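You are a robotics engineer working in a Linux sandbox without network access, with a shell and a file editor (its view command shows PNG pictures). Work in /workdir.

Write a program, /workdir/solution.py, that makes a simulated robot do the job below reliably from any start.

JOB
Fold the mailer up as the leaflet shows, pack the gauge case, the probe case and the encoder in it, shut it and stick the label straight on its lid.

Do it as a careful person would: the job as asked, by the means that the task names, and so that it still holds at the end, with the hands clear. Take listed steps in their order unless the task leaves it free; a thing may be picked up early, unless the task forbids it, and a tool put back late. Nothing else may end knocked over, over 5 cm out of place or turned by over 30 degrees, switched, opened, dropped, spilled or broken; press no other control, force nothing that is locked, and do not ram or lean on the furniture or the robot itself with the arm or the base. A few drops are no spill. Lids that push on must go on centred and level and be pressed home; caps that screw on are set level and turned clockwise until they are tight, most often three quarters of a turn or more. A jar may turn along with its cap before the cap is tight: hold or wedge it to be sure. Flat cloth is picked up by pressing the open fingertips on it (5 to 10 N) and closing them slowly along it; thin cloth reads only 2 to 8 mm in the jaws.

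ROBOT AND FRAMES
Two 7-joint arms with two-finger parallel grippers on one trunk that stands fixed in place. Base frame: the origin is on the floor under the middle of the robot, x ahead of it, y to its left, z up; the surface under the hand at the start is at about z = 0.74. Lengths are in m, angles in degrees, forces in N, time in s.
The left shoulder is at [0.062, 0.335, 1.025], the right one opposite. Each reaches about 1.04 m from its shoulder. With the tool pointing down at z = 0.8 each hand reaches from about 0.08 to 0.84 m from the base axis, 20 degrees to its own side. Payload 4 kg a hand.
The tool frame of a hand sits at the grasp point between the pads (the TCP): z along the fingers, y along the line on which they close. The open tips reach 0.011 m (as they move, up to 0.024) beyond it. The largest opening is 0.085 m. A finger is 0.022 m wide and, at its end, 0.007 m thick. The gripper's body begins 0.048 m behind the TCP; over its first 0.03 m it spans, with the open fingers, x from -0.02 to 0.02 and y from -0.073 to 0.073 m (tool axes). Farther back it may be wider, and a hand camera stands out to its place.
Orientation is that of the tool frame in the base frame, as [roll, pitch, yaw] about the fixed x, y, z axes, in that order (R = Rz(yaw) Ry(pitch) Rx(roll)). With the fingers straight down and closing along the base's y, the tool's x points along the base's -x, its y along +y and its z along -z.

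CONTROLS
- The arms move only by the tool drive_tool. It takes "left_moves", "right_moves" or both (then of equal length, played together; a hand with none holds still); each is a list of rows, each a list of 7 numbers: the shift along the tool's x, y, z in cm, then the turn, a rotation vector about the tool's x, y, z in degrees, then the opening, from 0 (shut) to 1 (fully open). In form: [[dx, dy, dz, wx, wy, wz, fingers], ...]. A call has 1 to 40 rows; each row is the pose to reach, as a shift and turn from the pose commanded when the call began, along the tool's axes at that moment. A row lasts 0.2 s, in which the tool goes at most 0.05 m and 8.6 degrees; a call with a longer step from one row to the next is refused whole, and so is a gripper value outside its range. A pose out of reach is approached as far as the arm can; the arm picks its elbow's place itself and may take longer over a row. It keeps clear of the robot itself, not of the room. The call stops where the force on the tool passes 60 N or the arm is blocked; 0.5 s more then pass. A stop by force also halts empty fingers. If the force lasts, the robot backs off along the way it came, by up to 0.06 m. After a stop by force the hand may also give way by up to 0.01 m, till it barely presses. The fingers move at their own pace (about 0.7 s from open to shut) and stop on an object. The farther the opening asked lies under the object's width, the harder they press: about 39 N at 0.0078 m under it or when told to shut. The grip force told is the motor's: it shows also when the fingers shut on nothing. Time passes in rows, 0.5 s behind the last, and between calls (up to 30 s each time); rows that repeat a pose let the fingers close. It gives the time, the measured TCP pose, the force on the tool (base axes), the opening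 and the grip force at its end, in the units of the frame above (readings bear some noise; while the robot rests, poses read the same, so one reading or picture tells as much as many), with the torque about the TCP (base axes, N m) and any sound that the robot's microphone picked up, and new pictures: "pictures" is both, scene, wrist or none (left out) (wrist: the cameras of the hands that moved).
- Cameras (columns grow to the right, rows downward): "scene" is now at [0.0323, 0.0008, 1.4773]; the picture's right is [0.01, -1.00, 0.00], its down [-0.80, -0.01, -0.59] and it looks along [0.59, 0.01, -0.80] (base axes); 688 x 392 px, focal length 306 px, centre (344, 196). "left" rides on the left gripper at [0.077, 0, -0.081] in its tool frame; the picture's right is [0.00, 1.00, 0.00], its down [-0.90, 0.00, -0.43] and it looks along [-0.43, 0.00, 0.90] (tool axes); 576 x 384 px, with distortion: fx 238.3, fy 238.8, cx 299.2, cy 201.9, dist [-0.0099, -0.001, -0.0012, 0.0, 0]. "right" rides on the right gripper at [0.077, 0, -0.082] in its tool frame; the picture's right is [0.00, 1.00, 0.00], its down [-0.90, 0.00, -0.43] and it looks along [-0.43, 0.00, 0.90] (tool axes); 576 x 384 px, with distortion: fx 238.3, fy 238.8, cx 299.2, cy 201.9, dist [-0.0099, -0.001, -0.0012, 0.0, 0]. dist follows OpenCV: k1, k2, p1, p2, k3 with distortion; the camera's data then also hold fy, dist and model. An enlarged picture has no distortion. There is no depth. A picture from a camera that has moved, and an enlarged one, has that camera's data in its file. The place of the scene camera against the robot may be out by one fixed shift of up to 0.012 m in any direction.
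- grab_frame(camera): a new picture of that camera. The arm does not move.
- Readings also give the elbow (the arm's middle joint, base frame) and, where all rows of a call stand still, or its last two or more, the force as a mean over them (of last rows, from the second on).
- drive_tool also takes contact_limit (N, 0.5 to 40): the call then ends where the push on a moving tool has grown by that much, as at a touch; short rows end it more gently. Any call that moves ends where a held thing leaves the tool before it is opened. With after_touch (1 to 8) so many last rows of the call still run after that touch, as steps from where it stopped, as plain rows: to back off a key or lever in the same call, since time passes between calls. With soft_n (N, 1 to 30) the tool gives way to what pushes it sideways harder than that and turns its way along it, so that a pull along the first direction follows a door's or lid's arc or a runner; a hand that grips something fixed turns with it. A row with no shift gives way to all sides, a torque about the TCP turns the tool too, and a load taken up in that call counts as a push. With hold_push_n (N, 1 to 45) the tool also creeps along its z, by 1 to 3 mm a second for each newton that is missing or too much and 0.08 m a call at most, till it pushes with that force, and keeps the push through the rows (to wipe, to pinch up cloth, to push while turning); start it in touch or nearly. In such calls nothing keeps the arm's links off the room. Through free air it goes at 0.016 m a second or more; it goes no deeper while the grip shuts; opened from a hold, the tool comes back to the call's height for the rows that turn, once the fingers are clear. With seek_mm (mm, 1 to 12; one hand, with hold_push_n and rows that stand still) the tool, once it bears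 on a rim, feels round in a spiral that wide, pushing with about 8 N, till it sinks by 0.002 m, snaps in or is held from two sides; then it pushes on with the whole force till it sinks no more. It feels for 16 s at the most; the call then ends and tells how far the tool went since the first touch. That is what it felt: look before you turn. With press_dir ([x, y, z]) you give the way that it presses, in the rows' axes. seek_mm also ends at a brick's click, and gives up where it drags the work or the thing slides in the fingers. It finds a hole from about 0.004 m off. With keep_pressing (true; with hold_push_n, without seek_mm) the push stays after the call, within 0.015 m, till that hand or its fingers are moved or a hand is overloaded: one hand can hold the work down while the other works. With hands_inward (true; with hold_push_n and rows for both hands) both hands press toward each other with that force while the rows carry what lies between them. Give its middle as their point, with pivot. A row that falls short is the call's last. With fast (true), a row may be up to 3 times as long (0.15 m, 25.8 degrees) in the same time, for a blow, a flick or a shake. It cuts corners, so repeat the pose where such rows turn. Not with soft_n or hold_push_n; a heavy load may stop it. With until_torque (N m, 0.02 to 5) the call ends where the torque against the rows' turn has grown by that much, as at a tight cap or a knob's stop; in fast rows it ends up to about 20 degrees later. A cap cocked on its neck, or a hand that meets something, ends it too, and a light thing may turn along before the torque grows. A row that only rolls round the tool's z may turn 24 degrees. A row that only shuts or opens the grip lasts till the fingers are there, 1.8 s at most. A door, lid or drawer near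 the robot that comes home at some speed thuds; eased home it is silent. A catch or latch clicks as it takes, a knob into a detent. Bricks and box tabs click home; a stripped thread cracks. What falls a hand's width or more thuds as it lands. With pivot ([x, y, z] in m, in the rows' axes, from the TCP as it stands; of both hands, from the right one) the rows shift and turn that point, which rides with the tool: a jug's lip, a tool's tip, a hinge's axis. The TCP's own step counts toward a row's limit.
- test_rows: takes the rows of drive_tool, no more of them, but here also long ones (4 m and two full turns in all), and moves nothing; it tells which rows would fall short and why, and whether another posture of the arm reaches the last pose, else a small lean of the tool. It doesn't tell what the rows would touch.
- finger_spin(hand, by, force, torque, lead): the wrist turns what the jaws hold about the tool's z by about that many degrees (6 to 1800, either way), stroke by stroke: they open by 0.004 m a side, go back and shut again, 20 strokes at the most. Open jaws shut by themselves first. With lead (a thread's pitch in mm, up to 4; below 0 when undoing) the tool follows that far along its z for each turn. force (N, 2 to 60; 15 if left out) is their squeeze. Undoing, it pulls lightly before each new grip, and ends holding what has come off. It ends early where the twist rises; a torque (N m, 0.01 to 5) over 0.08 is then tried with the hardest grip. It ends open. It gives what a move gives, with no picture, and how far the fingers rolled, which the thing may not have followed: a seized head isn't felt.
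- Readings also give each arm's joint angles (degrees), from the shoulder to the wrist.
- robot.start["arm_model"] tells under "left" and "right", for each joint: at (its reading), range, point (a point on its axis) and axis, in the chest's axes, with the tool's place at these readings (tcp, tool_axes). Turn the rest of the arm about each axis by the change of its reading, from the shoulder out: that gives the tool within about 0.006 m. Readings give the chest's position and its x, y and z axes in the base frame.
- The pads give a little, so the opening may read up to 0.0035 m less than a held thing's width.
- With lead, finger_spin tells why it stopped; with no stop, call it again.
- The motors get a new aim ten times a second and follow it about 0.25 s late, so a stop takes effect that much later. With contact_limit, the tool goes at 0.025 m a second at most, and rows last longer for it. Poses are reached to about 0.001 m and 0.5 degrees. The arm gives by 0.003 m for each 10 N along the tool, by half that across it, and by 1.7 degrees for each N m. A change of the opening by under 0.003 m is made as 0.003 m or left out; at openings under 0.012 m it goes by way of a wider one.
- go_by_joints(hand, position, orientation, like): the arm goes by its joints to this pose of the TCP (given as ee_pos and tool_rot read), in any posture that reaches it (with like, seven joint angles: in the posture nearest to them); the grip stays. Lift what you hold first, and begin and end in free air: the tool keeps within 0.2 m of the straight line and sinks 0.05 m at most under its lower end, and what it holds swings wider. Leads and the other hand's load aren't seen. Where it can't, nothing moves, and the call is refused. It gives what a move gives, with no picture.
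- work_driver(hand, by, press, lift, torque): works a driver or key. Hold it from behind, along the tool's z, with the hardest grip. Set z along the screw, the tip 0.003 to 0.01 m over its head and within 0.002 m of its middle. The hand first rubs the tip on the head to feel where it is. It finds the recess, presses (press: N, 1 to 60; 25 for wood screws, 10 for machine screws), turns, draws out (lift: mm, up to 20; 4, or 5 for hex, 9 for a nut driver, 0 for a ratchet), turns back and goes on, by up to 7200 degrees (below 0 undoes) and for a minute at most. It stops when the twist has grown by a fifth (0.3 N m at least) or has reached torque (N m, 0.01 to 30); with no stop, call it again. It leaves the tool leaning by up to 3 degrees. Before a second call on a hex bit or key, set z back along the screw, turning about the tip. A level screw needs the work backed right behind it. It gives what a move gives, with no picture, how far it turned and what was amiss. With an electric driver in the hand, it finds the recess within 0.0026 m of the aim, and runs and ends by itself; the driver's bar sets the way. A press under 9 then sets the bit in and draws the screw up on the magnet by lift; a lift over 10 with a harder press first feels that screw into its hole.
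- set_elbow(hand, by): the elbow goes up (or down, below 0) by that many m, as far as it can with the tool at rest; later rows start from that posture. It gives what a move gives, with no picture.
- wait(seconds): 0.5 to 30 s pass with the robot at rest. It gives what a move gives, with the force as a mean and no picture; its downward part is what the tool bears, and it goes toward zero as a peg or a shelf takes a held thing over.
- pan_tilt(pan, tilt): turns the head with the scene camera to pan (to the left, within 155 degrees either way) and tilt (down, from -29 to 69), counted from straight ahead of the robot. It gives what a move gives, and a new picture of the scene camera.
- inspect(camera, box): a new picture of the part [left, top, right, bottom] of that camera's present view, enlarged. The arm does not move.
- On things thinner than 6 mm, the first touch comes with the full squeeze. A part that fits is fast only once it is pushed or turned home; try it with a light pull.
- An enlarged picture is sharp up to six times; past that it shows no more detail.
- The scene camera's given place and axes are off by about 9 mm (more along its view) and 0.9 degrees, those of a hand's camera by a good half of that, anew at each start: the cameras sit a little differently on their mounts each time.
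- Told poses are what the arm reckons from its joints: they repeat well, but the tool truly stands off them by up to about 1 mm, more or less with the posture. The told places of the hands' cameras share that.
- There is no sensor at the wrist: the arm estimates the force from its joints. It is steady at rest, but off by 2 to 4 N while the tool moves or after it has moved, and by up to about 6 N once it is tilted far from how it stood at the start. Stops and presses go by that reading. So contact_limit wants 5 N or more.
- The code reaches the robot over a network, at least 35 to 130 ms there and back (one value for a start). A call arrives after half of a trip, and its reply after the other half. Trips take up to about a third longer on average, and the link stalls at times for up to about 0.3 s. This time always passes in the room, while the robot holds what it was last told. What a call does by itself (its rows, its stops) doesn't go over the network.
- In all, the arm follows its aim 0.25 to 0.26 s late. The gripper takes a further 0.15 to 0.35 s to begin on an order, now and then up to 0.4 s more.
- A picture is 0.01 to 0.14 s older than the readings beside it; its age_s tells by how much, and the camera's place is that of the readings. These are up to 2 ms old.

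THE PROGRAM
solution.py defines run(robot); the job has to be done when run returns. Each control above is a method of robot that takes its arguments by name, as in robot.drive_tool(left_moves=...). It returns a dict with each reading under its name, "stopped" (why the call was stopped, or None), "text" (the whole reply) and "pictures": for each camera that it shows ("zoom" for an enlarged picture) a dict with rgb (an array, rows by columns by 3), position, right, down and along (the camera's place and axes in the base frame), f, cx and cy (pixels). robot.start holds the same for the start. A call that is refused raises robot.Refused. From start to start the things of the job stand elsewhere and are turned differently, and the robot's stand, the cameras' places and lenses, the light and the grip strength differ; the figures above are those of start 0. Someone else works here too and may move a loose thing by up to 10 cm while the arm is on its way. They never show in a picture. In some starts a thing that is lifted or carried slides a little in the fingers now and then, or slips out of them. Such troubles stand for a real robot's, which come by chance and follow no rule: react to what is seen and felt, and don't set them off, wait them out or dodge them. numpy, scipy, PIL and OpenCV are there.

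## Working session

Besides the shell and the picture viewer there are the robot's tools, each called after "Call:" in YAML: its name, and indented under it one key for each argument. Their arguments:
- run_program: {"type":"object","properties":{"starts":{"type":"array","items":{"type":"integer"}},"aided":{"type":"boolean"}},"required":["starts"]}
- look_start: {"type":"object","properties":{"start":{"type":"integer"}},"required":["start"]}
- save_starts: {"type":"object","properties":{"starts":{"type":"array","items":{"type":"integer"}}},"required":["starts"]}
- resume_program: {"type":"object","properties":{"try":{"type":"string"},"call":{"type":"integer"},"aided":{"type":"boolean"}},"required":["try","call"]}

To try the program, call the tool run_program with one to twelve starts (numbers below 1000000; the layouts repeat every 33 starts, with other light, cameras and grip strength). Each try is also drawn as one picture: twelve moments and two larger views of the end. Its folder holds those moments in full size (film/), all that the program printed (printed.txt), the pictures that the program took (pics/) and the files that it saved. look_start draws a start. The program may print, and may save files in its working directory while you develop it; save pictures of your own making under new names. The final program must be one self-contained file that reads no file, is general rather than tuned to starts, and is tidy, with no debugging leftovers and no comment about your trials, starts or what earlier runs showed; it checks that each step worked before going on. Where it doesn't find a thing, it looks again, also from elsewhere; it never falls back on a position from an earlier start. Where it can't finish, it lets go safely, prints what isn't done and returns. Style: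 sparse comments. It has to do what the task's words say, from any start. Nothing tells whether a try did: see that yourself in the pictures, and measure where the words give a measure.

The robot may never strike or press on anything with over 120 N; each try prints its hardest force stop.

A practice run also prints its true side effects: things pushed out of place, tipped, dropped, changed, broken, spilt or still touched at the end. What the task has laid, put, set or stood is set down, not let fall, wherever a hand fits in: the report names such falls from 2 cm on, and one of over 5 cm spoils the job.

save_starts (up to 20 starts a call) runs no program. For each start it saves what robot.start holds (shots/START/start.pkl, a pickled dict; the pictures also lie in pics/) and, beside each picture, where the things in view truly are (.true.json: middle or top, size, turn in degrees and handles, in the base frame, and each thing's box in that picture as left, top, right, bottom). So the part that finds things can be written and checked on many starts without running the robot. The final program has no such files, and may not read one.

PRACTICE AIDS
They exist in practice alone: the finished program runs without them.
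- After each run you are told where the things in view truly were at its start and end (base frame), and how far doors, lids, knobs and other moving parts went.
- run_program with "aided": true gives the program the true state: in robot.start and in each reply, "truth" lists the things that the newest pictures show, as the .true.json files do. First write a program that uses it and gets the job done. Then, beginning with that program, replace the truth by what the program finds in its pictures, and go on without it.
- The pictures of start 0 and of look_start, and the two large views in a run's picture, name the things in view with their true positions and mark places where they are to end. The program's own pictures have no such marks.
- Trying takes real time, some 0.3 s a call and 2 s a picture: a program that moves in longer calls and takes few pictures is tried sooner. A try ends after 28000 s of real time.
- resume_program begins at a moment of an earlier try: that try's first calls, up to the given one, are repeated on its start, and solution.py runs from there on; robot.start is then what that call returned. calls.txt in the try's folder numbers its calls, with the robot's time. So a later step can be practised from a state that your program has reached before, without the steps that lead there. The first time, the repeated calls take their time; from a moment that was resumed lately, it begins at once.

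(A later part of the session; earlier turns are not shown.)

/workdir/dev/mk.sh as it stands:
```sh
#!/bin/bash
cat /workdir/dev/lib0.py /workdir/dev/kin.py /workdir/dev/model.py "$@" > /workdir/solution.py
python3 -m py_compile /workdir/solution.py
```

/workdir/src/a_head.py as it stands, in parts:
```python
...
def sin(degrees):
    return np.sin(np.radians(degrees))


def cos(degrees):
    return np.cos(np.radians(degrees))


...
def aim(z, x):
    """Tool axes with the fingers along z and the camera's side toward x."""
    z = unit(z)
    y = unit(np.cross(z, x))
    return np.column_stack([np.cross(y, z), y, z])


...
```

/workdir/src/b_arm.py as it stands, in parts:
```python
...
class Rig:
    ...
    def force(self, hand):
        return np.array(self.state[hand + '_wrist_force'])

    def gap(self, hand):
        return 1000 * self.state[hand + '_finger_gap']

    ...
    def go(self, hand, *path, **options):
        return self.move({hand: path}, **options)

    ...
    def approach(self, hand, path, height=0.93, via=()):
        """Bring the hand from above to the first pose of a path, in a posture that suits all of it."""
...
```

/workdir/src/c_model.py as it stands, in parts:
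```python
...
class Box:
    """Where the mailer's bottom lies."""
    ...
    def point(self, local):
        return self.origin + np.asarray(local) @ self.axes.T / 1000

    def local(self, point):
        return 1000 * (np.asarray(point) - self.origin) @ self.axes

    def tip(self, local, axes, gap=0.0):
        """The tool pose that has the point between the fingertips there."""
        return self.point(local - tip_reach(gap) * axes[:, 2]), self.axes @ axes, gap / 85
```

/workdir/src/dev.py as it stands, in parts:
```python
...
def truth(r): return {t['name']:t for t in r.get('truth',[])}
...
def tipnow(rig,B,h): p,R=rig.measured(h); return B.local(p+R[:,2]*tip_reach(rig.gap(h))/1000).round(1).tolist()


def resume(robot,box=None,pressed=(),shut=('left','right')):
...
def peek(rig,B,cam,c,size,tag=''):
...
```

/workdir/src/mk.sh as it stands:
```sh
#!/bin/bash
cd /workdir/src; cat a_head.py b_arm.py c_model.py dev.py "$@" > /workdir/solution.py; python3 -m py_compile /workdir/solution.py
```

```bash
cd /workdir; cat src/c_model.py src/dev.py src/d_fold.py
```

```text
class Panel:
    """A flap of the mailer: a point on its crease, and unit vectors outward, along the crease and to its inner face."""

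    def __init__(self, origin, out, side, normal):
        self.origin, self.out, self.side, self.normal = origin, out, side, normal

    def at(self, out, side=0.0, normal=0.0):
        return self.origin + out * self.out + side * self.side + normal * self.normal

    def next(self, length, fold):
        return Panel(self.at(length), self.out * cos(fold) + self.normal * sin(fold), self.side,
                     self.normal * cos(fold) - self.out * sin(fold))

    def beside(self, width, fold):
        return Panel(self.origin, self.side, self.out, self.normal).next(width, fold)

    def behind(self, out, side, axes):
        """Where the shut fingertips are when they touch the outer face there."""
        return self.at(out, side, -1.5 - np.abs(self.normal @ axes[:, :2]) @ [11, 7.5])


def wall(end, fold, side=1):
    """The front (-1) or back (1) wall."""
    return Panel(1.5 * Z, end * Y, side * X, Z).next(66.4, fold)


def ear(end, side, wall_fold, fold):
    return wall(end, wall_fold, side).beside(104.9, fold)


def lid(fold, side=1, wall_fold=90):
    return wall(1, wall_fold, side).next(75, fold)


def side_wall(side, fold):
    return Panel(1.5 * Z, side * X, Y, Z).next(108.4, fold)


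class Box:
    """Where the mailer's bottom lies."""

    def __init__(self, x, y, yaw):
        self.origin, self.yaw, self.axes = np.array([x, y, TABLE]), yaw, turn(Z, yaw)

    def point(self, local):
        return self.origin + np.asarray(local) @ self.axes.T / 1000

    def local(self, point):
        return 1000 * (np.asarray(point) - self.origin) @ self.axes

    def tip(self, local, axes, gap=0.0):
        """The tool pose that has the point between the fingertips there."""
        return self.point(local - tip_reach(gap) * axes[:, 2]), self.axes @ axes, gap / 85


def TRACE(rig, hand, what, pose=None):
    print('   >', hand[0], what, '' if pose is None else np.round(1000*(rig.measured(hand)[0]-pose[0])).tolist())
def truth(r): return {t['name']:t for t in r.get('truth',[])}
def project0(pic,P):
    d=np.asarray(P,float)-pic['position']; z=d@pic['along']
    return np.stack([pic['cx']+pic['f']*(d@pic['right'])/z, pic['cy']+pic['f']*(d@pic['down'])/z],-1)
def box_from_truth(r, old=None):
    T=truth(r)
    if 'mailer' not in T: return old
    m=T['mailer']; a=m['yaw']
    P={'mailer front wall':(0,-66.4),'mailer back wall':(0,66.4),'mailer left outer wall':(-108.4,0),'mailer right outer wall':(108.4,0)}
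    for n,s in (('left',-1),('right',1)):
        o=T.get(f'mailer {n} outer wall')
        if o and abs(o['now'])<3: P[f'mailer {n} wall top']=(s*183.4,0); P[f'mailer {n} inner wall']=(s*190.1,0)
    P={k:v for k,v in P.items() if k in T}
    A=np.array(list(P.values())+[(0,0)])/1000; Q=np.array([T[k]['pivot'][:2] for k in P]+[m['centre'][:2]])
    fit=least_squares(lambda v:np.r_[(A@turn(Z,v[2])[:2,:2].T+v[:2]-Q).ravel(),(v[2]-a)*.001],[*m['centre'][:2],a]).x
    return Box(*fit)
def look(rig,tag='',cam='scene'):
    r=rig.robot.grab_frame(camera=cam); T=truth(r); m=T.get('mailer',{})
    A={n[7:]:t['now'] for n,t in T.items() if 'now' in t}
    F=' '.join(h[0].upper()+str(np.round(rig.force(h)).astype(int).tolist()).replace(' ','') for h in HAND.values() if np.linalg.norm(rig.force(h))>3.5)
    print(' ',tag,f"t{rig.state['time']:.0f}",F,m.get('centre',[0,0])[:2],m.get('yaw'),m.get('tilt') or '',' '.join(f"{''.join(w[0] for w in k.split()) if k!='lid' else k}={v:.0f}" for k,v in sorted(A.items()) if abs(v)>1.5 and not ((k.endswith('ear') and 83<v<92.5) or ('wall' in k and 87.5<v<92.5)))); return r
def qs(rig): print('   q',*[f"{h[0]}{np.round(rig.state[h+'_joint angles']).astype(int).tolist()} ey{rig.state[h+'_elbow'][1]:.2f}" for h in HAND.values()])
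SHOTS=[]
def zoom(rig,B,tag='',size=260,c=(0,30,70)):
    r=look(rig,tag); pic=r['pictures']['scene']; u,v=project0(pic,B.point(c)); w=size*pic['f']/900
    z=rig.robot.inspect(camera='scene',box=[int(u-w),int(v-w*.57),int(u+w),int(v+w*.57)])['pictures']['zoom']['rgb'].copy()
    cv2.putText(z,str(tag),(5,22),0,0.7,(255,0,0),2); SHOTS.append(z)
    n=len(SHOTS); im=np.zeros((392*((n+2)//3),688*3,3),np.uint8)
    for i,t in enumerate(SHOTS): im[392*(i//3):392*(i//3)+t.shape[0],688*(i%3):688*(i%3)+t.shape[1]]=t[:392,:688]
    cv2.imwrite('shots.png',cv2.resize(im,None,fx=.7,fy=.7,interpolation=cv2.INTER_AREA)[...,::-1]); return r
def tipnow(rig,B,h): p,R=rig.measured(h); return B.local(p+R[:,2]*tip_reach(rig.gap(h))/1000).round(1).tolist()


def resume(robot,box=None,pressed=(),shut=('left','right')):
    rig=Rig(robot); f=Folder(rig,box_from_truth(look(rig,'resume'),box))
    for h in shut: rig.aimed[h]=shifted(rig.aimed[h],grip=0.)
    for h in pressed: f.pressed[h]=0.016*(0.27*unit((rig.chain[h].shoulder-rig.aimed[h][0])*[1,1,0])-Z)*0
    return rig,f




def peek(rig,B,cam,c,size,tag=''):
    pic=rig.robot.grab_frame(camera=cam)['pictures'][cam]; P=B.point(c); u,v=project0(pic,P); w=size/1000*pic['f']/((P-pic['position'])@pic['along'])
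    H,W=pic['rgb'].shape[:2]; h=w*H/W; u=np.clip(u,w,W-w); v=np.clip(v,h,H-h)
    z=rig.robot.inspect(camera=cam,box=[int(u-w),int(v-h),int(u+w),int(v+h)])['pictures']['zoom']['rgb'].copy()
    cv2.putText(z,str(tag),(5,22),0,0.7,(255,0,0),2); SHOTS.append(z)
    n=len(SHOTS); im=np.zeros((392*((n+2)//3),688*min(n,3),3),np.uint8)
    for i,t in enumerate(SHOTS): im[392*(i//3):392*(i//3)+t.shape[0],688*(i%3):688*(i%3)+t.shape[1]]=t[:392,:688]
    cv2.imwrite('shots.png',cv2.resize(im,None,fx=.7,fy=.7,interpolation=cv2.INTER_AREA)[...,::-1])
class Folder:
    """The strokes that fold the mailer. One hand holds its bottom down while the other works."""

    def __init__(self, rig, box):
        self.rig, self.box = rig, box
        self.pressed = {}

    def relocate(self):
        self.box = box_from_truth(look(self.rig, 'loc'), self.box)

    def hold(self, hand, x, y, axes, newtons=28, height=0.93):
        rig = self.rig
        touch = 3 + np.abs(axes[2, :2]) @ [11, 4]
        path = [self.box.tip((x, y, touch) - back * axes[:, 2], axes) for back in (100, 4, 0)]
        rig.approach(hand, path, height)
        rig.go(hand, *path[1:])
        self.pressed[hand] = rig.press(hand, newtons)
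        self.relocate()

    def release(self, hand, back=0.10):
        rig = self.rig
        touching = shifted(rig.aimed[hand], -self.pressed.pop(hand))
        rig.go(hand, touching, shifted(touching, 0.004 * Z), step=0.01)
        rig.go(hand, shifted(touching, -back * touching[1][:, 2]))

    def pry_front_wall(self):
        rig, axes = self.rig, lean(0, 0, -Y)
        rig.approach('right', [self.box.tip((25, -165, 60), axes), self.box.tip((25, -60, 60), axes)])
        self.hold('left', 25, 100, lean(-22, 15, -X))
        box = self.box
        rig.go('right', box.tip((25, -160, 8), axes), box.tip((25, -160, -1), axes), step=0.02)
        arc = [wall(-1, a).at(68, 25) - (0, 11, 2.5 + 0.4 * max(0, a - 35)) for a in (0, 5, 10, 20, 30, 40, 50, 60)]
        arc += [wall(-1, a).behind(55, 25, axes) for a in (80, 90)]
        rig.go('right', box.tip(arc[0], axes), step=0.006)
        rig.go('right', *(box.tip(p, axes) for p in arc[1:]), step=0.008)
        look(rig, 'pried')
        rig.go('right', box.tip((25, -150, 50), axes), box.tip((25, -150, 95), axes))
        self.relocate()

    def crack_back_crease(self):
        """With the back wall held down, swing the bottom up by the front wall."""
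        rig, box = self.rig, self.box

        def pinch(swing, slope, gap=0.0, out=50, aside=0):
            hinge = np.array([25, 66.4 - 132.8 * cos(swing), 1.5 + 132.8 * sin(swing)])
            along, across = np.array([0, -cos(slope), sin(slope)]), np.array([0, sin(slope), cos(slope)])
            return box.tip(hinge + out * along + aside * across, aim(-along, -X), gap)

        take = [pinch(0, 65, 70, 110, -12), pinch(0, 65, 70, 48, -12), pinch(0, 65, 30, 48, 0), pinch(0, 65)]
        up = [pinch(swing, 65 + swing / 2) for swing in range(10, 81, 10)]
        rig.approach('right', take + up, 0.88)
        rig.go('right', *take[1:], dwell=2, step=0.02); look(rig, f"pinched {rig.gap('right')}"); qs(rig)
        rig.go('right', *up, step=0.015); zoom(rig, box, 'swung')
        rig.go('right', *up[-2:2:-1], step=0.015)
        self.release('left', 0.05)
        rig.go('left', rig.chain['left'].within_reach(shifted(rig.aimed['left'], np.array([0, 0.20, 0.12]))))
        rig.go('right', *up[2::-1], pinch(0, 55), step=0.015)
        rig.go('right', pinch(0, 55, 50), pinch(0, 55, 50), pinch(0, 55, 50, 110))
        self.relocate()

    def fold_back_wall(self):
        """Carry the lid up by its wing, slide down its back and press the wall over."""
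        rig = self.rig
        self.hold('right', 35, -34, lean(15, -18, -Y))
        box, axes = self.box, lean(-50, 0, Y)

        def carry(wall_fold, lid_fold=0, aside=0):
            panel = lid(lid_fold, 1, wall_fold)
            return box.tip(panel.at(104, -160 - aside, -12) + 22 * axes[:, 2], axes)

        def behind(panel, out, side, x, y):
            return box.tip(panel.behind(out, side, lean(x, y, Y)), lean(x, y, Y))

        up = [shifted(carry(14, 0, 60), 0.04 * Z), carry(14, 0, 40), carry(14), *(carry(a) for a in range(20, 101, 10))]
        down = [behind(wall(1, 102), *key) for key in ((160, -125, -42, 8), (130, -90, -32, 12), (95, -60, -22, 15), (60, -35, -12, 16))]
        over = [behind(wall(1, a), 58, -35, -12, 20) for a in (115, 130, 145, 160)]
        out = [behind(lid(-25, 1, 112), 30, -60, -22, 15), behind(lid(-22, 1, 106), 70, -100, -35, 10),
               carry(98, -22), carry(80, -30), carry(80, -30, 60)]
        rig.approach('left', up + down + over + out)
        rig.go('left', *up[1:], step=0.02)
        rig.go('left', *down, *over, step=0.015)
        rig.press('left', 40); look(rig, 'pressed')
        rig.go('left', *over[::-1], *out, step=0.015)
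        self.release('right', 0.09); self.relocate()

    def fold_front_wall(self):
        rig = self.rig
        self.hold('right', 45, 30, lean(20, -5, -Y), height=0.87)
        box, axes = self.box, lean(0, -15, -Y)

        def under(fold, away=0):
            return box.tip(wall(-1, fold).at(75, -30, -1.5) + axes @ (11 + away, 0, 20), axes)

        def behind(fold):
            tool = lean(np.interp(fold, [75, 120], [0, -20]), np.interp(fold, [75, 120], [-15, 0]), -Y)
            return box.tip(wall(-1, fold).behind(np.interp(fold, [75, 120], [55, 62]), -30, tool), tool)

        up = [shifted(under(30, 20), 0.06 * Z), under(30, 20), *(under(a) for a in range(30, 71, 10))]
        over = [behind(a) for a in range(85, 161, 15)]
        rig.approach('left', up + over)
        rig.go('left', *up[1:], *over, step=0.015); look(rig, 'over')
        rig.press('left', 22); look(rig, 'pressed')
        rig.go('left', *over[::-1], box.tip((-30, -105, 60), axes), box.tip((-30, -115, 110), axes), step=0.02)
        self.relocate()

    def fold_ear(self, end, side):
        """Sweep an ear round until it lies against the inside of its wall."""
        rig, box, hand = self.rig, self.box, HAND[side]

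        def behind(fold, flex=0):
            x, y = (15, 0) if end < 0 else (np.interp(fold, [15, 80], [50, 15]), np.interp(fold, [0, 60], [0, -10]))
            tool = lean(side * x, y, -Y)
            return box.tip(ear(end, side, 85 - flex, fold).behind(48, np.interp(fold, [0, 90], [30, 13]), tool), tool)

        if end < 0:
            entry = [shifted(behind(-58), 0.085 * Z), behind(-58), behind(-40)]
        else:
            entry = [box.tip((side * x, 128, z), lean(side * 50, 0, -Y)) for x, z in ((205, 90), (185, 40), (140, 32))]
        sweep = [behind(fold, np.interp(fold, [90, 170], [0, 4])) for fold in range(-25, 171, 15)]
        back = [behind(fold) for fold in range(150, 69, -20)]
        rig.approach(hand, entry + sweep + back, 0.87)
        rig.go(hand, *entry[1:], step=0.02)
        rig.go(hand, *sweep, step=0.015, dwell=1); look(rig, 'swept')
        rig.go(hand, *back, shifted(back[-1], box.axes @ (0.03 * side, 0, 0.095)))
        self.relocate()

    def nudge_walls(self, side):
        """A crease stops short of its rest on the side it comes from, so let both walls come from inside."""
        rig, box, hand = self.rig, self.box, HAND[side]
        axes = lean(side * 15, 0, -Y)
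        front = [box.tip(p, axes) for p in ((side * 60, -105, 110), (side * 60, -105, 55), wall(-1, 99, side).behind(56, 60, axes))]
        rig.approach(hand, front, 0.87)
        rig.go(hand, *front[1:], *front[1::-1], step=0.02)
        axes = lean(side * 45, -5, -Y)

        def behind(wall_fold, lid_fold, aside=0):
            return box.tip(lid(lid_fold, side, wall_fold).at(152, 97 + aside, -12) + 22 * axes[:, 2], axes)

        back = [behind(60, -32, 90), behind(60, -32), behind(75, -30), behind(90, -25), behind(90, -5), behind(90, 14)]
        rig.approach(hand, back, 0.90)
        rig.go(hand, *back[1:], step=0.02); look(rig,'lid pushed')
        rig.go(hand, behind(90, 0), behind(82, -8), behind(82, -8, 110), step=0.012)
        self.relocate()

    def pry_side(self, side):
        """Lift the edge of a side flap off the table by friction, so far that it stays up."""
        rig, box, hand = self.rig, self.box, HAND[side]
        axes = lean(0, 0, side * X)
        entry = [(272, 60), (272, 8), (271, -1)]
        arc = [(190 + 65 * cos(a), 65 * sin(a) - 1 - 0.3 * max(0, a - 35)) for a in (0, 5, 10, 20, 30, 40, 50, 60)]
        path = [box.tip((side * (x + 11), 0, z), axes) for x, z in (*entry, *arc, (205, 52), (265, 45), (275, 90))]
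        rig.approach(hand, path, 0.87)
        rig.go(hand, *path[1:3], step=0.02)
        rig.go(hand, path[3], step=0.006)
        rig.go(hand, *path[4:-2], step=0.008); look(rig, 'pried')
        rig.go(hand, *path[-2:])
        self.relocate()

    def roll_side(self, side):
        """Raise a side flap, roll it over the ears between the jaws and press its tabs home with the palm."""
        rig, box, hand = self.rig, self.box, HAND[side]

        def leading(x, z, gap=0.0, tilt=42):
            """The pose with the inner fingertip at this X and Z."""
            middle = side * (x + gap / 2 * cos(tilt)), 0, z - gap / 2 * sin(tilt)
            return box.tip(middle, lean(side * tilt, 0, -Y), gap)

        def astride(tilt, depth, slack=0.0):
            """The pose with the fingertips on both legs of the fold, this far below its ridge."""
            middle = side * (105 - depth * sin(tilt)), 0, 78 - depth * cos(tilt)
            return box.tip(middle, lean(side * tilt, 0, -Y), 9.5 + slack + 2 * depth * sin(tilt) / cos(tilt))

        up = [leading(*key) for key in ((280, 90), (275, 11), (240, 13), (215, 22), (203, 32), (192, 51), (178, 68),
                                        (160, 81, 20), (140, 90, 40), (122, 94, 40), (106, 94.5, 40), (92, 88, 40), (84, 78, 38))]
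        over = [astride(*key) for key in ((36, 22), (29, 28), (22, 37), (15, 49), (10, 61), (6, 61), (3, 59), (0, 57, 4.5), (0, 66, 4.5))]
        rig.approach(hand, up + over, 0.87)
        rig.go(hand, up[1])
        self.stroke(hand, *up[2:]); look(rig, 'up')
        self.stroke(hand, *over, dwell=1); look(rig, 'over')
        rig.grip(hand, 10.5 / 85)
        clicks = rig.clicks
        for _ in range(12):
            if rig.clicks > clicks or rig.force(hand)[2] > 45:
                break
            rig.go(hand, shifted(rig.aimed[hand], 0.004 * rig.downward(hand)), step=0.002)
        look(rig, f'latch {tipnow(rig,box,hand)}')
        rig.resync(hand)
        rig.grip(hand, 0.25)
        rig.go(hand, shifted(rig.aimed[hand], 0.12 * Z))
        self.relocate()

    def bend_wing(self, side):
        """Take a wing by its top edge and turn it forward."""
        rig, box, hand = self.rig, self.box, HAND[side]

        def pinch(fold, gap=0.0, height=82):
            wing = lid(0, side, 89).beside(97, fold)
            slope = wing.side + 0.2 * wing.out
            return box.tip(wing.at(42, 82) + (height - 82) * slope, aim(-slope, wing.out), gap)

        take = [pinch(0, 60, 135), pinch(0, 60), pinch(0)]
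        bend = [pinch(fold) for fold in range(15, 106, 15)]
        out = [pinch(80), pinch(58), pinch(58, 40), pinch(58, 40, 135)]
        rig.approach(hand, take + bend + out, 0.98)
        rig.go(hand, *take[1:], dwell=5); look(rig, f"pinched {rig.gap(hand)}")
        rig.go(hand, *bend); look(rig, f'bent {rig.gap(hand)}')
        rig.go(hand, *out[:3], dwell=3)
        rig.go(hand, out[3])
        self.relocate()

    def crease_wing(self, side):
        """Pinch a wing flat on the lid, so that it springs back square."""
        rig, box, hand = self.rig, self.box, HAND[side]
        axes, crease = lean(side * 50, 0, side * X), lid(0, side, 89).beside(97, 0)

        def jaws(out, lead, trail=-10.0, height=62):
            """The pose with the pads this far in front of the lid."""
            return box.tip(crease.at(out, height, (lead + trail) / 2), axes, lead - trail)

        entry = [jaws(110, 34, height=135), jaws(70, 34, height=70)]
        sweep = [jaws(40, 34), jaws(24, 42), jaws(6, 44), jaws(-10, 40), jaws(-22, 30), jaws(-27, 14, -5), jaws(-27, 2, 2)]
        out = [jaws(-26, 26, -6), jaws(0, 40, -6, 75), jaws(70, 40, -6, 125)]
        rig.approach(hand, entry + sweep + out, 0.96)
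        rig.go(hand, entry[1])
        self.stroke(hand, *sweep[:-1])
        rig.go(hand, sweep[-1], dwell=5); look(rig, f'pinch {rig.gap(hand):.1f}')
        rig.go(hand, *out, step=0.015)
        self.relocate()

    def bend_tuck(self):
        """Take the tuck flap by its edge and bend it forward."""
        rig, box = self.rig, self.box

        def pinch(lid_fold, fold, gap=0.0, back=0):
            flap = lid(lid_fold, 1, 89).next(129.8, fold)
            slope = unit(flap.out + 0.8 * X)
            return box.tip(flap.at(38, 30) + back * slope, aim(-slope, X), gap)

        take = [pinch(0, 0, 70, 70), pinch(0, 0, 70), pinch(0, 0)]
        bend = [pinch(-fold / 6, fold) for fold in range(10, 101, 10)]
        out = [pinch(-10, 75), pinch(-3, 55), pinch(-3, 55, 50), pinch(-3, 55, 50, 70)]
        rig.approach('right', take + bend + out, 1.05)
        rig.go('right', *take[1:], dwell=5); look(rig, f"pinched {rig.gap('right')}")
        rig.go('right', *bend, step=0.015); look(rig, 'bent')
        rig.go('right', *out[:3], step=0.015, dwell=3)
        rig.go('right', out[3])
        self.relocate()

    def jaws(self, front, back):
        """The pose with the fingertips at these two points, one before the other."""
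        across = unit(back - front)
        return self.box.tip((front + back) / 2, aim(np.cross(across, X), X), np.linalg.norm(back - front))

    def on_tuck(self, lid_fold, fold, out, gap):
        front = lid(lid_fold, 1, 89).next(129.8, fold).at(out, 0, -1.5)
        return self.jaws(front, front + gap * Y)

    def crease_tuck(self, most=145):
        rig = self.rig
        curl = [self.on_tuck(*key) for key in ((-2, 50, 48, 75), (8, 63, 48, 75), (12, 80, 48, 72), (10, 100, 47, 58),
                                               (6, 120, 45, 44), (2, most, 42, 3 + 42 * sin(most)))]
        entry = shifted(curl[0], 0.025 * Z)
        out = [self.on_tuck(0, 120, 45, 55), self.on_tuck(0, 90, 45, 60), shifted(self.on_tuck(0, 90, 45, 60), 0.04 * Z)]
        rig.approach('right', [entry, *curl, *out], 1.02)
        for k in curl: self.stroke('right', k); look(rig, 'c')
        rig.go('right', *out, step=0.015)
        self.relocate()

    def shut_lid(self):
        """Curl the tuck flap between the jaws, steer it in behind the front wall and press the lid down."""
        rig, box = self.rig, self.box

        def astride(lid_fold, fold, out):
            top = lid(lid_fold, 1, 89)
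            return self.jaws(top.next(129.8, fold).at(out, 0, -1.5), top.at(129.8 - out, 0, -1.5))

        def on_lid(lid_fold, gap, slope, deeper=0):
            back = lid(lid_fold, 1, 89).at(88, 0, deeper - 1.5)
            return self.jaws(back - gap * np.array([0, cos(slope), sin(slope)]), back)

        curl = [shifted(self.on_tuck(0, 80, 46, 70), 0.03 * Z), *(self.on_tuck(*key) for key in (
            (0, 80, 46, 70), (2, 98, 46, 56), (4, 112, 45, 45), (10, 122, 44, 40)))]
        carry = [astride(a, 122, 42) for a in (28, 38, 48, 58, 66)]
        press = [on_lid(68, 62, 25), on_lid(74, 72, 15), on_lid(82, 75, 8), on_lid(90, 75, 0), on_lid(90, 75, 0, 5), on_lid(90, 75, 0, 10)]
        rig.approach('right', curl + carry + press, 1.02)
        for k in curl[1:]+carry+press:
            self.stroke('right', k); look(rig, 'c')
        zoom(rig, box, 'pressed', 200, (0, 0, 80))
        rig.go('right', press[-3], shifted(press[-3], 0.02 * Z), step=0.005); look(rig, 'off')
        rig.go('right', shifted(press[-3], 0.15 * Z)); zoom(rig, box, 'free', 200, (0, 0, 80))

    def stroke(self, hand, *path, limit=32, **options):
        if self.rig.go(hand, *path, step=0.01, contact_limit=limit, **options):
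            raise Failed('a fold met more resistance than it should')
```

```bash
cd /workdir; cat src/t1.py; cat runs/045_start9/printed.txt | tail -40; cat dry.py; ls runs/045_start9; cat shots/9/pics/000_scene.true.json | head -c 5000
```

```text
def lab(rig,tag,B=None):
    r=rig.robot.grab_frame(camera='scene'); t=truth(r).get('label')
    print(' ',tag,'gap',round(rig.gap('right'),1),np.round(rig.force('right')).tolist(),t and (B.local(t['centre']).round().tolist(),t['size'],t['yaw'],t['tilt'],t['foot_top_z']))
def run(robot):
    rig,f=resume(robot,shut=['left'])
    L=Box(.756,-.344,-51); phi=15
    ax=aim([0,cos(phi),-sin(phi)],X)
    path=[L.tip((0,-90,78),ax,24),L.tip((0,-35,75),ax,24),L.tip((0,-35,75),ax,0),L.tip((0,-35,150),ax,0)]
    rig.approach('right',path,.92); rig.go('right',path[1],step=.015); lab(rig,'in',L); peek(rig,L,'right',(0,-20,75),70,'in')
    rig.go('right',path[2],dwell=4); lab(rig,'shut',L); peek(rig,L,'right',(0,-20,75),70,'shut')
    for z,y in ((85,-35),(100,-33),(120,-30),(160,-35)):
        rig.go('right',L.tip((0,y,z),ax,0),step=.005); lab(rig,z,L)
        if z>90: peek(rig,L,'right',(0,0,z-15),90,z)
    peek(rig,L,'scene',(0,0,140),130,'scene')
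  resume t603  [0, 0] None  liw=87 llw=92 lid=91 rlw=91 tf=89
   > r by joints 0.0 1.5 
  in gap 23.9 [-2.0, 1.0, 1.0] ([0.0, 0.0, 75.0], [0.1, 0.1, 0.0], -51.0, 0, [0.814, 0.816])
  shut gap 0.4 [-2.0, 1.0, 5.0] ([0.0, 0.0, 79.0], [0.1, 0.1, 0.0], -51.0, 0, [0.814, 0.824])
  85 gap 0.4 [3.0, 2.0, -6.0] ([0.0, 0.0, 80.0], [0.1, 0.1, 0.0], -51.0, 0, [0.814, 0.825])
  100 gap 0.7 [2.0, 4.0, -16.0] ([-1.0, -0.0, 85.0], [0.1, 0.1, 0.0], -51.0, 3, [0.817, 0.833])
  120 gap 0.7 [0.0, 3.0, -15.0] ([-2.0, 3.0, 98.0], [0.1, 0.1, 0.0], -51.0, 16, [0.824, 0.853])
  160 gap 3.6 [-2.0, 1.0, -18.0] ([7.0, -15.0, 115.0], [0.1, 0.1, 0.0], -51.0, 37, [0.825, 0.885])
"""Dry run: fake robot with ideal tracking, to check reach/strain without the simulator."""
import sys,pickle,numpy as np,importlib.util
from scipy.spatial.transform import Rotation
spec=importlib.util.spec_from_file_location('s','/workdir/solution.py'); S=importlib.util.module_from_spec(spec); spec.loader.exec_module(S)
class Fake:
    class Refused(Exception): pass
    def __init__(s,n=9):
        s.start=pickle.load(open(f'/workdir/shots/{n}/start.pkl','rb')); s.st=dict(s.start); s.ch={h:S.Chain(s.start,h) for h in('left','right')}; s.t=0; s.worst=0
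        s.q={h:np.radians([s.start[h+'_joint angles']]) for h in s.ch}
        s.p={h:(np.array(s.start[h+'_ee_pos']),Rotation.from_euler('xyz',s.start[h+'_tool_rot'],degrees=True).as_matrix()) for h in s.ch}
    def rep(s):
        for h in s.ch:
            s.st[h+'_ee_pos']=s.p[h][0].tolist(); s.st[h+'_tool_rot']=Rotation.from_matrix(s.p[h][1]).as_euler('xyz',degrees=True).tolist(); s.st[h+'_joint angles']=np.degrees(s.q[h][0]).tolist()
        s.st.update(time=s.t,stopped=None,text=''); return dict(s.st)
    def drive_tool(s,**k):
        n=0
        for h in s.ch:
            rows=k.get(h+'_moves')
            if not rows: continue
            p0,R0=s.p[h]; n=len(rows)
            for r in rows:
                s.p[h]=(p0+R0@np.array(r[:3])/100,R0@Rotation.from_rotvec(r[3:6],degrees=True).as_matrix())
                s.q[h],miss,el=s.ch[h].solve(s.q[h],s.p[h],3); c=s.ch[h].strain(s.q[h],el)[0]
                if c>4 or miss[0]>.003: print(f'      ! {h} strain {c:.1f} miss {miss[0]:.3f}',np.round(s.p[h][0],3),np.round(np.degrees(s.q[h][0])))
            s.st[h+'_finger_gap']=rows[-1][6]*.085
        s.t+=n*.2+.6; return s.rep()
    def go_by_joints(s,hand,position,orientation,like):
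        s.q[hand]=np.radians([like]); s.p[hand]=(np.array(position),Rotation.from_euler('xyz',orientation,degrees=True).as_matrix()); s.t+=10; return s.rep()
def setup(x=.531,y=.016,yaw=-89,n=9):
    S.look=lambda *a,**k:{}; S.zoom=lambda *a,**k:{}; S.qs=lambda *a:None; S.Folder.relocate=lambda s:None
    S.Rig.press=lambda s,h,n,deepest=0:np.zeros(3)
    r=Fake(n); rig=S.Rig(r); return r,rig,S.Folder(rig,S.Box(x,y,yaw))
calls.txt
film
film.png
pics
printed.txt
shots.png
solution.py
{"time_s": 0.0, "things": [{"name": "mailer", "centre": [0.535, 0.012, 0.741], "size": [0.216, 0.133, 0.003], "yaw": -88.0, "tilt": 0, "foot_top_z": [0.74, 0.743], "box": [304, 207, 378, 245]}, {"name": "gauge case", "centre": [0.569, 0.414, 0.748], "size": [0.09, 0.05, 0.017], "yaw": -107.0, "tilt": 0, "foot_top_z": [0.74, 0.757], "box": [194, 203, 229, 225]}, {"name": "mailer inside", "top": [0.539, 0.012, 0.743], "size": [0.172, 0.106], "yaw": -88.0}, {"name": "probe case", "centre": [0.703, 0.259, 0.748], "size": [0.1, 0.036, 0.017], "yaw": -161.0, "tilt": 0, "foot_top_z": [0.74, 0.757], "box": [261, 172, 277, 195]}, {"name": "encoder", "centre": [0.857, 0.192, 0.748], "size": [0.06, 0.04, 0.017], "yaw": 159.0, "tilt": 0, "foot_top_z": [0.74, 0.757], "box": [286, 145, 301, 159]}, {"name": "label", "centre": [0.756, -0.344, 0.815], "size": [0.1, 0.1, 0.0], "yaw": -51.0, "tilt": 0, "foot_top_z": [0.814, 0.816], "box": [436, 154, 463, 167]}, {"name": "mailer right front ear", "centre": [0.438, -0.128, 0.741], "handles": [[0.443, -0.152, 0.741]], "moves": "turns", "axis": [-1.0, -0.04, 0.0], "pivot": [0.435, -0.098, 0.741], "now": -0.0, "shut_open": [90.0, 0.0], "box": [377, 243, 402, 266]}, {"name": "mailer left front ear", "centre": [0.427, 0.142, 0.741], "handles": [[0.43, 0.167, 0.741]],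 "moves": "turns", "axis": [1.0, 0.04, 0.0], "pivot": [0.426, 0.112, 0.741], "now": -0.0, "shut_open": [90.0, 0.0], "box": [282, 246, 305, 268]}, {"name": "mailer right wall top", "centre": [0.543, -0.175, 0.741], "moves": "turns", "axis": [-1.0, -0.04, 0.0], "pivot": [0.543, -0.172, 0.741], "now": 0.0, "shut_open": [90.0, 0.0], "box": [397, 207, 406, 241]}, {"name": "mailer right outer wall", "centre": [0.541, -0.134, 0.741], "moves": "turns", "axis": [-1.0, -0.04, 0.0], "pivot": [0.54, -0.097, 0.741], "now": -0.0, "shut_open": [90.0, 0.0], "box": [374, 206, 404, 243]}, {"name": "mailer right inner wall", "centre": [0.545, -0.215, 0.741], "handles": [[0.546, -0.245, 0.741]], "moves": "turns", "axis": [-1.0, -0.04, 0.0], "pivot": [0.543, -0.178, 0.741], "now": 0.0, "shut_open": [90.0, 0.0], "box": [399, 207, 430, 241]}, {"name": "mailer left wall top", "centre": [0.527, 0.198, 0.741], "moves": "turns", "axis": [1.0, 0.04, 0.0], "pivot": [0.527, 0.195, 0.741], "now": 0.0, "shut_open": [90.0, 0.0], "box": [276, 210, 282, 245]}, {"name": "mailer left inner wall", "centre": [0.525, 0.239, 0.741], "handles": [[0.524, 0.268, 0.741]], "moves": "turns", "axis": [1.0, 0.04, 0.0], "pivot": [0.527, 0.202, 0.741], "now": 0.0, "shut_open": [90.0, 0.0], "box": [250, 210, 280, 245]}, {"name": "mailer left outer wall", "centre": [0.529, 0.157, 0.741], "moves": "turns", "axis": [1.0, 0.04, 0.0], "pivot": [0.53, 0.12, 0.741], "now": -0.0, "shut_open": [90.0, 0.0], "box": [278, 208, 306, 246]}, {"name": "mailer front wall", "centre": [0.431, 0.007, 0.741], "moves": "turns", "axis": [-0.04, 1.0, 0.0], "pivot": [0.469, 0.009, 0.741], "now": 0.0, "shut_open": [90.0, 0.0], "box": [303, 243, 381, 269]}, {"name": "mailer right back ear", "centre": [0.643, -0.119, 0.741], "handles": [[0.641, -0.143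, 0.741]], "moves": "turns", "axis": [-1.0, -0.04, 0.0], "pivot": [0.644, -0.089, 0.741], "now": 0.0, "shut_open": [90.0, 0.0], "box": [370, 190, 391, 206]}]}
```

View /workdir/runs/045_start9/shots.png

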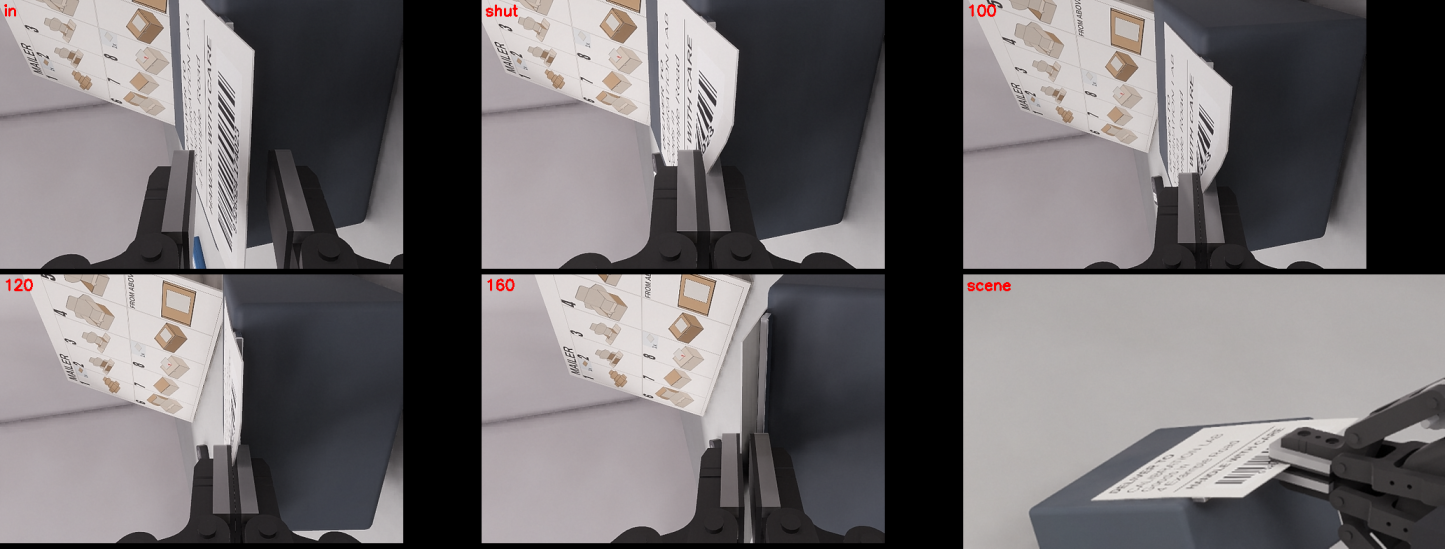

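```bash
cd /workdir; ls runs/045_start9/pics | tail -50; cat runs/045_start9/calls.txt | tail -40
```

```text
476_zoom.json
476_zoom.png
477_scene.json
477_scene.png
482_scene.json
482_scene.png
483_right.json
483_right.png
484_zoom.json
484_zoom.png
486_scene.json
486_scene.png
487_right.json
487_right.png
488_zoom.json
488_zoom.png
490_scene.json
490_scene.png
492_scene.json
492_scene.png
493_right.json
493_right.png
494_zoom.json
494_zoom.png
496_scene.json
496_scene.png
497_right.json
497_right.png
498_zoom.json
498_zoom.png
500_scene.json
500_scene.png
501_right.json
501_right.png
502_zoom.json
502_zoom.png
503_scene.json
503_scene.png
504_zoom.json
504_zoom.png
403 600.1 s grab_frame
404 600.9 s drive_tool
405 601.0 s grab_frame
406 601.8 s drive_tool
407 601.9 s grab_frame
408 602.0 s grab_frame
409 602.0 s inspect
410 603.8 s drive_tool
411 603.9 s grab_frame
412 605.5 s drive_tool
413 605.6 s grab_frame
414 602.9 s inspect
415 603.0 s grab_frame
416 605.4 s drive_tool
417 617.3 s go_by_joints
418 619.9 s drive_tool
419 621.3 s drive_tool
420 621.3 s grab_frame
421 621.4 s grab_frame
422 621.5 s inspect
423 623.7 s drive_tool
424 623.8 s grab_frame
425 623.8 s grab_frame
426 623.9 s inspect
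427 624.9 s drive_tool
428 625.0 s grab_frame
429 626.4 s drive_tool
430 626.5 s grab_frame
431 626.6 s grab_frame
432 626.7 s inspect
433 628.3 s drive_tool
434 628.4 s grab_frame
435 628.5 s grab_frame
436 628.6 s inspect
437 631.1 s drive_tool
438 631.1 s grab_frame
439 631.2 s grab_frame
440 631.3 s inspect
441 631.4 s grab_frame
442 631.5 s inspect
```

```bash
cd /workdir; python3 -c "
import cv2,numpy as np
a=[cv2.imread(f'runs/045_start9/pics/{n}_zoom.png') for n in (488,494,498,502)]
print([x.shape for x in a])
im=np.vstack([np.hstack(a[:2]),np.hstack(a[2:])]); cv2.imwrite('/tmp/v.png',im)"
```

```text
[(384, 576, 3), (384, 576, 3), (384, 576, 3), (384, 576, 3)]
```

View /tmp/v.png

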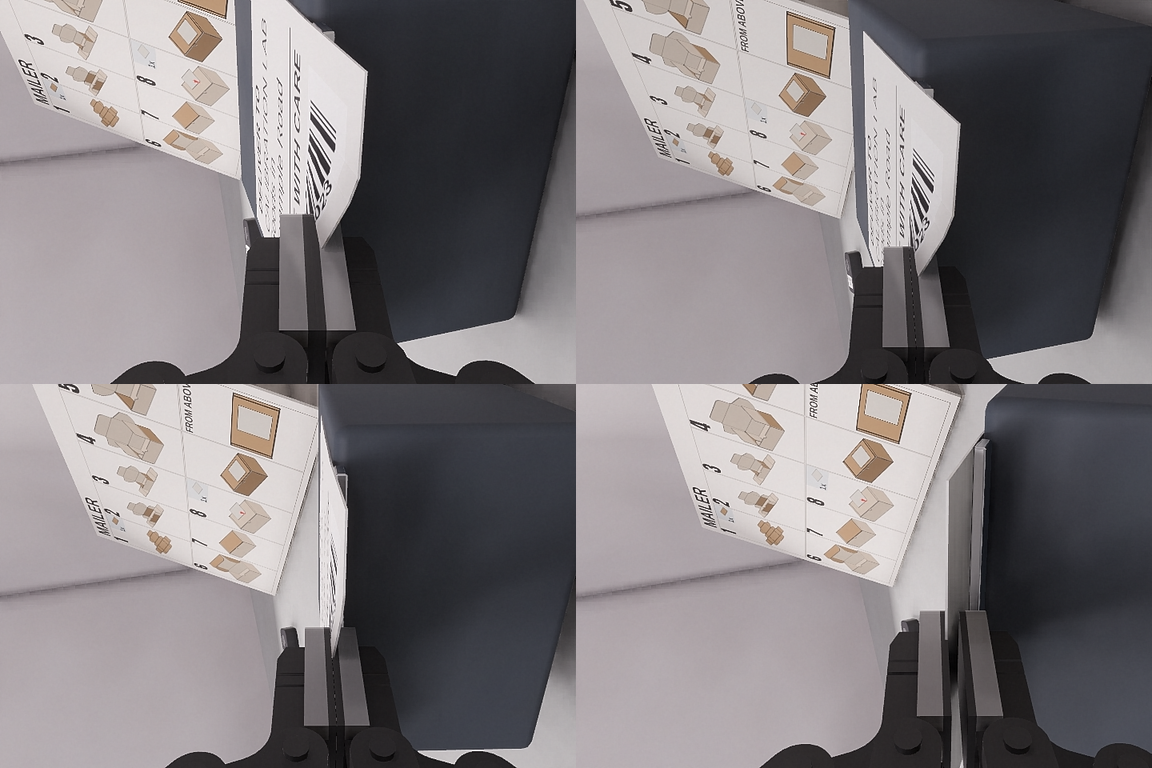

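```bash
cd /workdir/src; cat > t1.py <<'E'

def lab(rig,tag,B=None):
    r=rig.robot.grab_frame(camera='scene'); t=truth(r).get('label')
    print(' ',tag,'gap',round(rig.gap('right'),1),np.round(rig.force('right')@B.axes).tolist(),tipnow(rig,B,'right'),t and (B.local(t['centre']).round().tolist(),t['size'],t['yaw'],t['tilt'],t['foot_top_z']))
def run(robot):
    rig,f=resume(robot,shut=['left'])
    L=Box(.756,-.344,-51); phi=10
    ax=aim([0,cos(phi),-sin(phi)],X)
    path=[L.tip((0,-90,78),ax,24),L.tip((0,-37,74),ax,24),L.tip((0,-37,74),ax,0),L.tip((0,-160,74),ax,0)]
    rig.approach('right',path,.92); rig.go('right',path[1],step=.015); lab(rig,'in',L)
    rig.go('right',path[2],dwell=4); lab(rig,'shut',L); peek(rig,L,'right',(0,-20,75),70,'shut')
    for y in (-40,-45,-52,-62,-80,-110,-150):
        rig.go('right',L.tip((0,y,74),ax,0),step=.005); lab(rig,y,L)
        if y in (-52,-80,-150): peek(rig,L,'right',(0,y+40,70),90,y)
        if np.linalg.norm(rig.force('right'))>22: break
    peek(rig,L,'scene',(0,-40,70),130,'scene')
E
./mk.sh d_fold.py t1.py
```

```text
(no output)
```

Call:
resume_program:
  try: "043_start9"
  call: 414
  aided: true

```text
start 9: the program ran to its end; ended at 635 s after 32 calls; force stops 0; side effects: pk label is still touched; picture: runs/046_start9/film.png
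truly, at the start (base frame, m): mailer middle [0.535, 0.012, 0.741], turned -88.0 degrees; gauge case middle [0.569, 0.414, 0.748], turned -107.0 degrees; mailer inside top [0.539, 0.012, 0.743], turned -88.0 degrees; probe case middle [0.703, 0.259, 0.748], turned -161.0 degrees; encoder middle [0.857, 0.192, 0.748], turned 159.0 degrees; label middle [0.756, -0.344, 0.815], turned -51.0 degrees; mailer right front ear middle [0.438, -0.128, 0.741], turned to -0.0 degrees (shut 90.0, open 0.0); mailer left front ear middle [0.427, 0.142, 0.741], turned to -0.0 degrees (shut 90.0, open 0.0); mailer right wall top middle [0.543, -0.175, 0.741], turned to 0.0 degrees (shut 90.0, open 0.0); mailer right outer wall middle [0.541, -0.134, 0.741], turned to -0.0 degrees (shut 90.0, open 0.0); mailer right inner wall middle [0.545, -0.215, 0.741], turned to 0.0 degrees (shut 90.0, open 0.0); mailer left wall top middle [0.527, 0.198, 0.741], turned to 0.0 degrees (shut 90.0, open 0.0); mailer left inner wall middle [0.525, 0.239, 0.741], turned to 0.0 degrees (shut 90.0, open 0.0); mailer left outer wall middle [0.529, 0.157, 0.741], turned to -0.0 degrees (shut 90.0, open 0.0); mailer front wall middle [0.431, 0.007, 0.741], turned to 0.0 degrees (shut 90.0, open 0.0); mailer right back ear middle [0.643, -0.119, 0.741], turned to 0.0 degrees (shut 90.0, open 0.0)
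truly, at the end (base frame, m): gauge case middle [0.569, 0.414, 0.748], turned -107.0 degrees; probe case middle [0.703, 0.259, 0.748], turned -161.0 degrees; encoder middle [0.857, 0.192, 0.748], turned 159.0 degrees; label middle [0.674, -0.406, 0.817], turned -51.0 degrees; label feeder middle [0.699, -0.385, 0.777], turned -51.0 degrees; mailer left wall top middle [0.525, 0.122, 0.816], turned to 92.2 degrees (shut 90.0, open 0.0); mailer left front ear middle [0.488, 0.121, 0.778], turned to 89.6 degrees (shut 90.0, open 0.0); mailer left outer wall middle [0.525, 0.125, 0.779], turned to 89.7 degrees (shut 90.0, open 0.0); mailer left lid wing middle [0.526, 0.112, 0.786], turned to 92.5 degrees (shut 90.0, open 0.0); mailer left inner wall middle [0.525, 0.118, 0.779], turned to 87.3 degrees (shut 90.0, open 0.0); scrap tray middle [0.695, -0.77, 0.754], turned -90.0 degrees; mailer lid middle [0.527, 0.016, 0.814], turned to 91.0 degrees (shut 90.0, open 0.0); mailer front wall middle [0.46, 0.015, 0.779], turned to 89.3 degrees (shut 90.0, open 0.0); mailer tuck flap middle [0.463, 0.015, 0.778], turned to 88.7 degrees (shut 90.0, open 0.0); mailer right outer wall middle [0.528, -0.092, 0.779], turned to 89.6 degrees (shut 90.0, open 0.0); mailer right wall top middle [0.528, -0.089, 0.817], turned to 88.8 degrees (shut 90.0, open 0.0)
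truly, parts that move: mailer right front ear turns from 90 (shut) to 0 (open) degrees: -0 at the start, -0 to 89.6 on the way, 89.6 at the end; mailer left front ear turns from 90 (shut) to 0 (open) degrees: -0 at the start, -0 to 89.6 on the way, 89.6 at the end; mailer right wall top turns from 90 (shut) to 0 (open) degrees: 0 at the start, 0 to 88.8 on the way, 88.8 at the end; mailer right outer wall turns from 90 (shut) to 0 (open) degrees: -0 at the start, -0 to 89.6 on the way, 89.6 at the end; mailer right inner wall turns from 90 (shut) to 0 (open) degrees: 0 at the start, 0 to 90.7 on the way, 90.7 at the end; mailer left wall top turns from 90 (shut) to 0 (open) degrees: 0 at the start, 0 to 92.2 on the way, 92.2 at the end; mailer left inner wall turns from 90 (shut) to 0 (open) degrees: 0 at the start, 0 to 87.3 on the way, 87.3 at the end; mailer left outer wall turns from 90 (shut) to 0 (open) degrees: -0 at the start, -0 to 89.7 on the way, 89.7 at the end
  resume t603  [0, 0] None  liw=87 llw=92 lid=91 rlw=91 tf=89
   > r by joints 0.1 1.8 
  in gap 23.9 [-3.0, -2.0, 1.0] [-1.9, -36.4, 73.0] ([0.0, 0.0, 75.0], [0.1, 0.1, 0.0], -51.0, 0, [0.814, 0.816])
  shut gap 0.4 [-3.0, -3.0, 7.0] [-1.1, -36.1, 78.5] ([0.0, 0.0, 77.0], [0.1, 0.1, 0.0], -51.0, 0, [0.814, 0.821])
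  -40 gap 0.4 [-1.0, 3.0, 5.0] [-1.1, -36.2, 78.6] ([0.0, 0.0, 77.0], [0.1, 0.1, 0.0], -51.0, 0, [0.814, 0.821])
  -45 gap 0.4 [2.0, 13.0, 4.0] [-1.1, -36.1, 78.5] ([0.0, 0.0, 77.0], [0.1, 0.1, 0.0], -51.0, 0, [0.814, 0.821])
  -52 gap 0.4 [1.0, 14.0, 5.0] [-1.2, -43.2, 78.4] ([0.0, -8.0, 76.0], [0.1, 0.1, 0.0], -51.0, 5, [0.811, 0.822])
  -62 gap 0.4 [0.0, 12.0, 4.0] [-1.5, -54.3, 76.8] ([-0.0, -19.0, 77.0], [0.1, 0.1, 0.0], -51.0, 14, [0.805, 0.83])
  -80 gap 0.4 [-2.0, 11.0, 5.0] [-4.4, -70.7, 78.5] ([-3.0, -34.0, 77.0], [0.1, 0.1, 0.0], -51.0, 0, [0.814, 0.821])
  -110 gap 0.4 [-3.0, 14.0, 6.0] [-4.8, -99.7, 78.6] ([-4.0, -64.0, 77.0], [0.1, 0.1, 0.0], -51.0, 0, [0.814, 0.821])
  -150 gap 0.4 [-2.0, 15.0, 7.0] [-4.4, -139.2, 78.2] ([-3.0, -103.0, 77.0], [0.1, 0.1, 0.0], -51.0, 0, [0.814, 0.82])
```

View /workdir/runs/046_start9/shots.png

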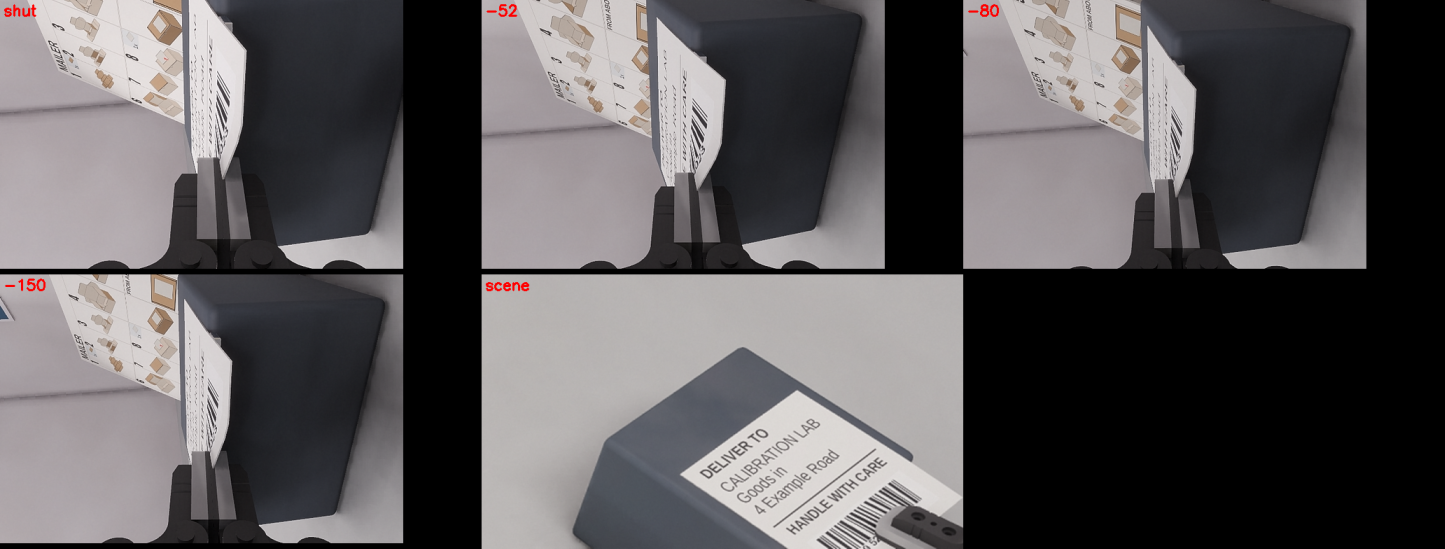

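```bash
cd /workdir; cat runs/045_start9/pics/502_zoom.json; echo; python3 - <<'E'
import json,cv2,numpy as np
from dry import S
L=S.Box(.756,-.344,-51)
out=[]
for n in ('484','488'):
    c=json.load(open(f'runs/045_start9/pics/{n}_zoom.json')); im=cv2.imread(f'runs/045_start9/pics/{n}_zoom.png'); im=cv2.resize(im,None,fx=1.6,fy=1.6,interpolation=cv2.INTER_CUBIC)
    c={k:np.array(v) if isinstance(v,list) else v for k,v in c.items()}
    def P(p):
        d=L.point(p)-c['position']; z=d@c['along']; return (int(1.6*(c['cx']+c['f']*d@c['right']/z)),int(1.6*(c['cy']+c['f']*d@c['down']/z)))
    for a,b,col in (((-50,-50,75),(50,-50,75),(0,0,255)),((-50,-50,75),(-50,50,75),(0,0,255)),((50,-50,75),(50,50,75),(0,0,255)),((-60,-27,75),(60,-27,75),(0,255,0)),((-60,-35,75),(60,-35,75),(255,0,0)),((-60,-27,0),(60,-27,0),(0,255,0)),((60,-27,0),(60,-27,75),(0,255,0))):
        cv2.line(im,P(a),P(b),col,1)
    out.append(im); print(L.local(c['position']))
cv2.imwrite('/tmp/v.png',np.hstack(out))
E
```

```text
{"position": [0.6976, -0.4979, 0.9148], "right": [-0.2619, -0.2086, -0.9423], "down": [-0.8738, 0.4657, 0.1397], "along": [0.4097, 0.86, -0.3043], "f": 526.1, "cx": 352.1, "cy": 138.8, "age_s": 0.016}
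[  77.66596087 -136.88133007  102.6       ]
[  77.74747728 -136.30396097  106.3       ]
```

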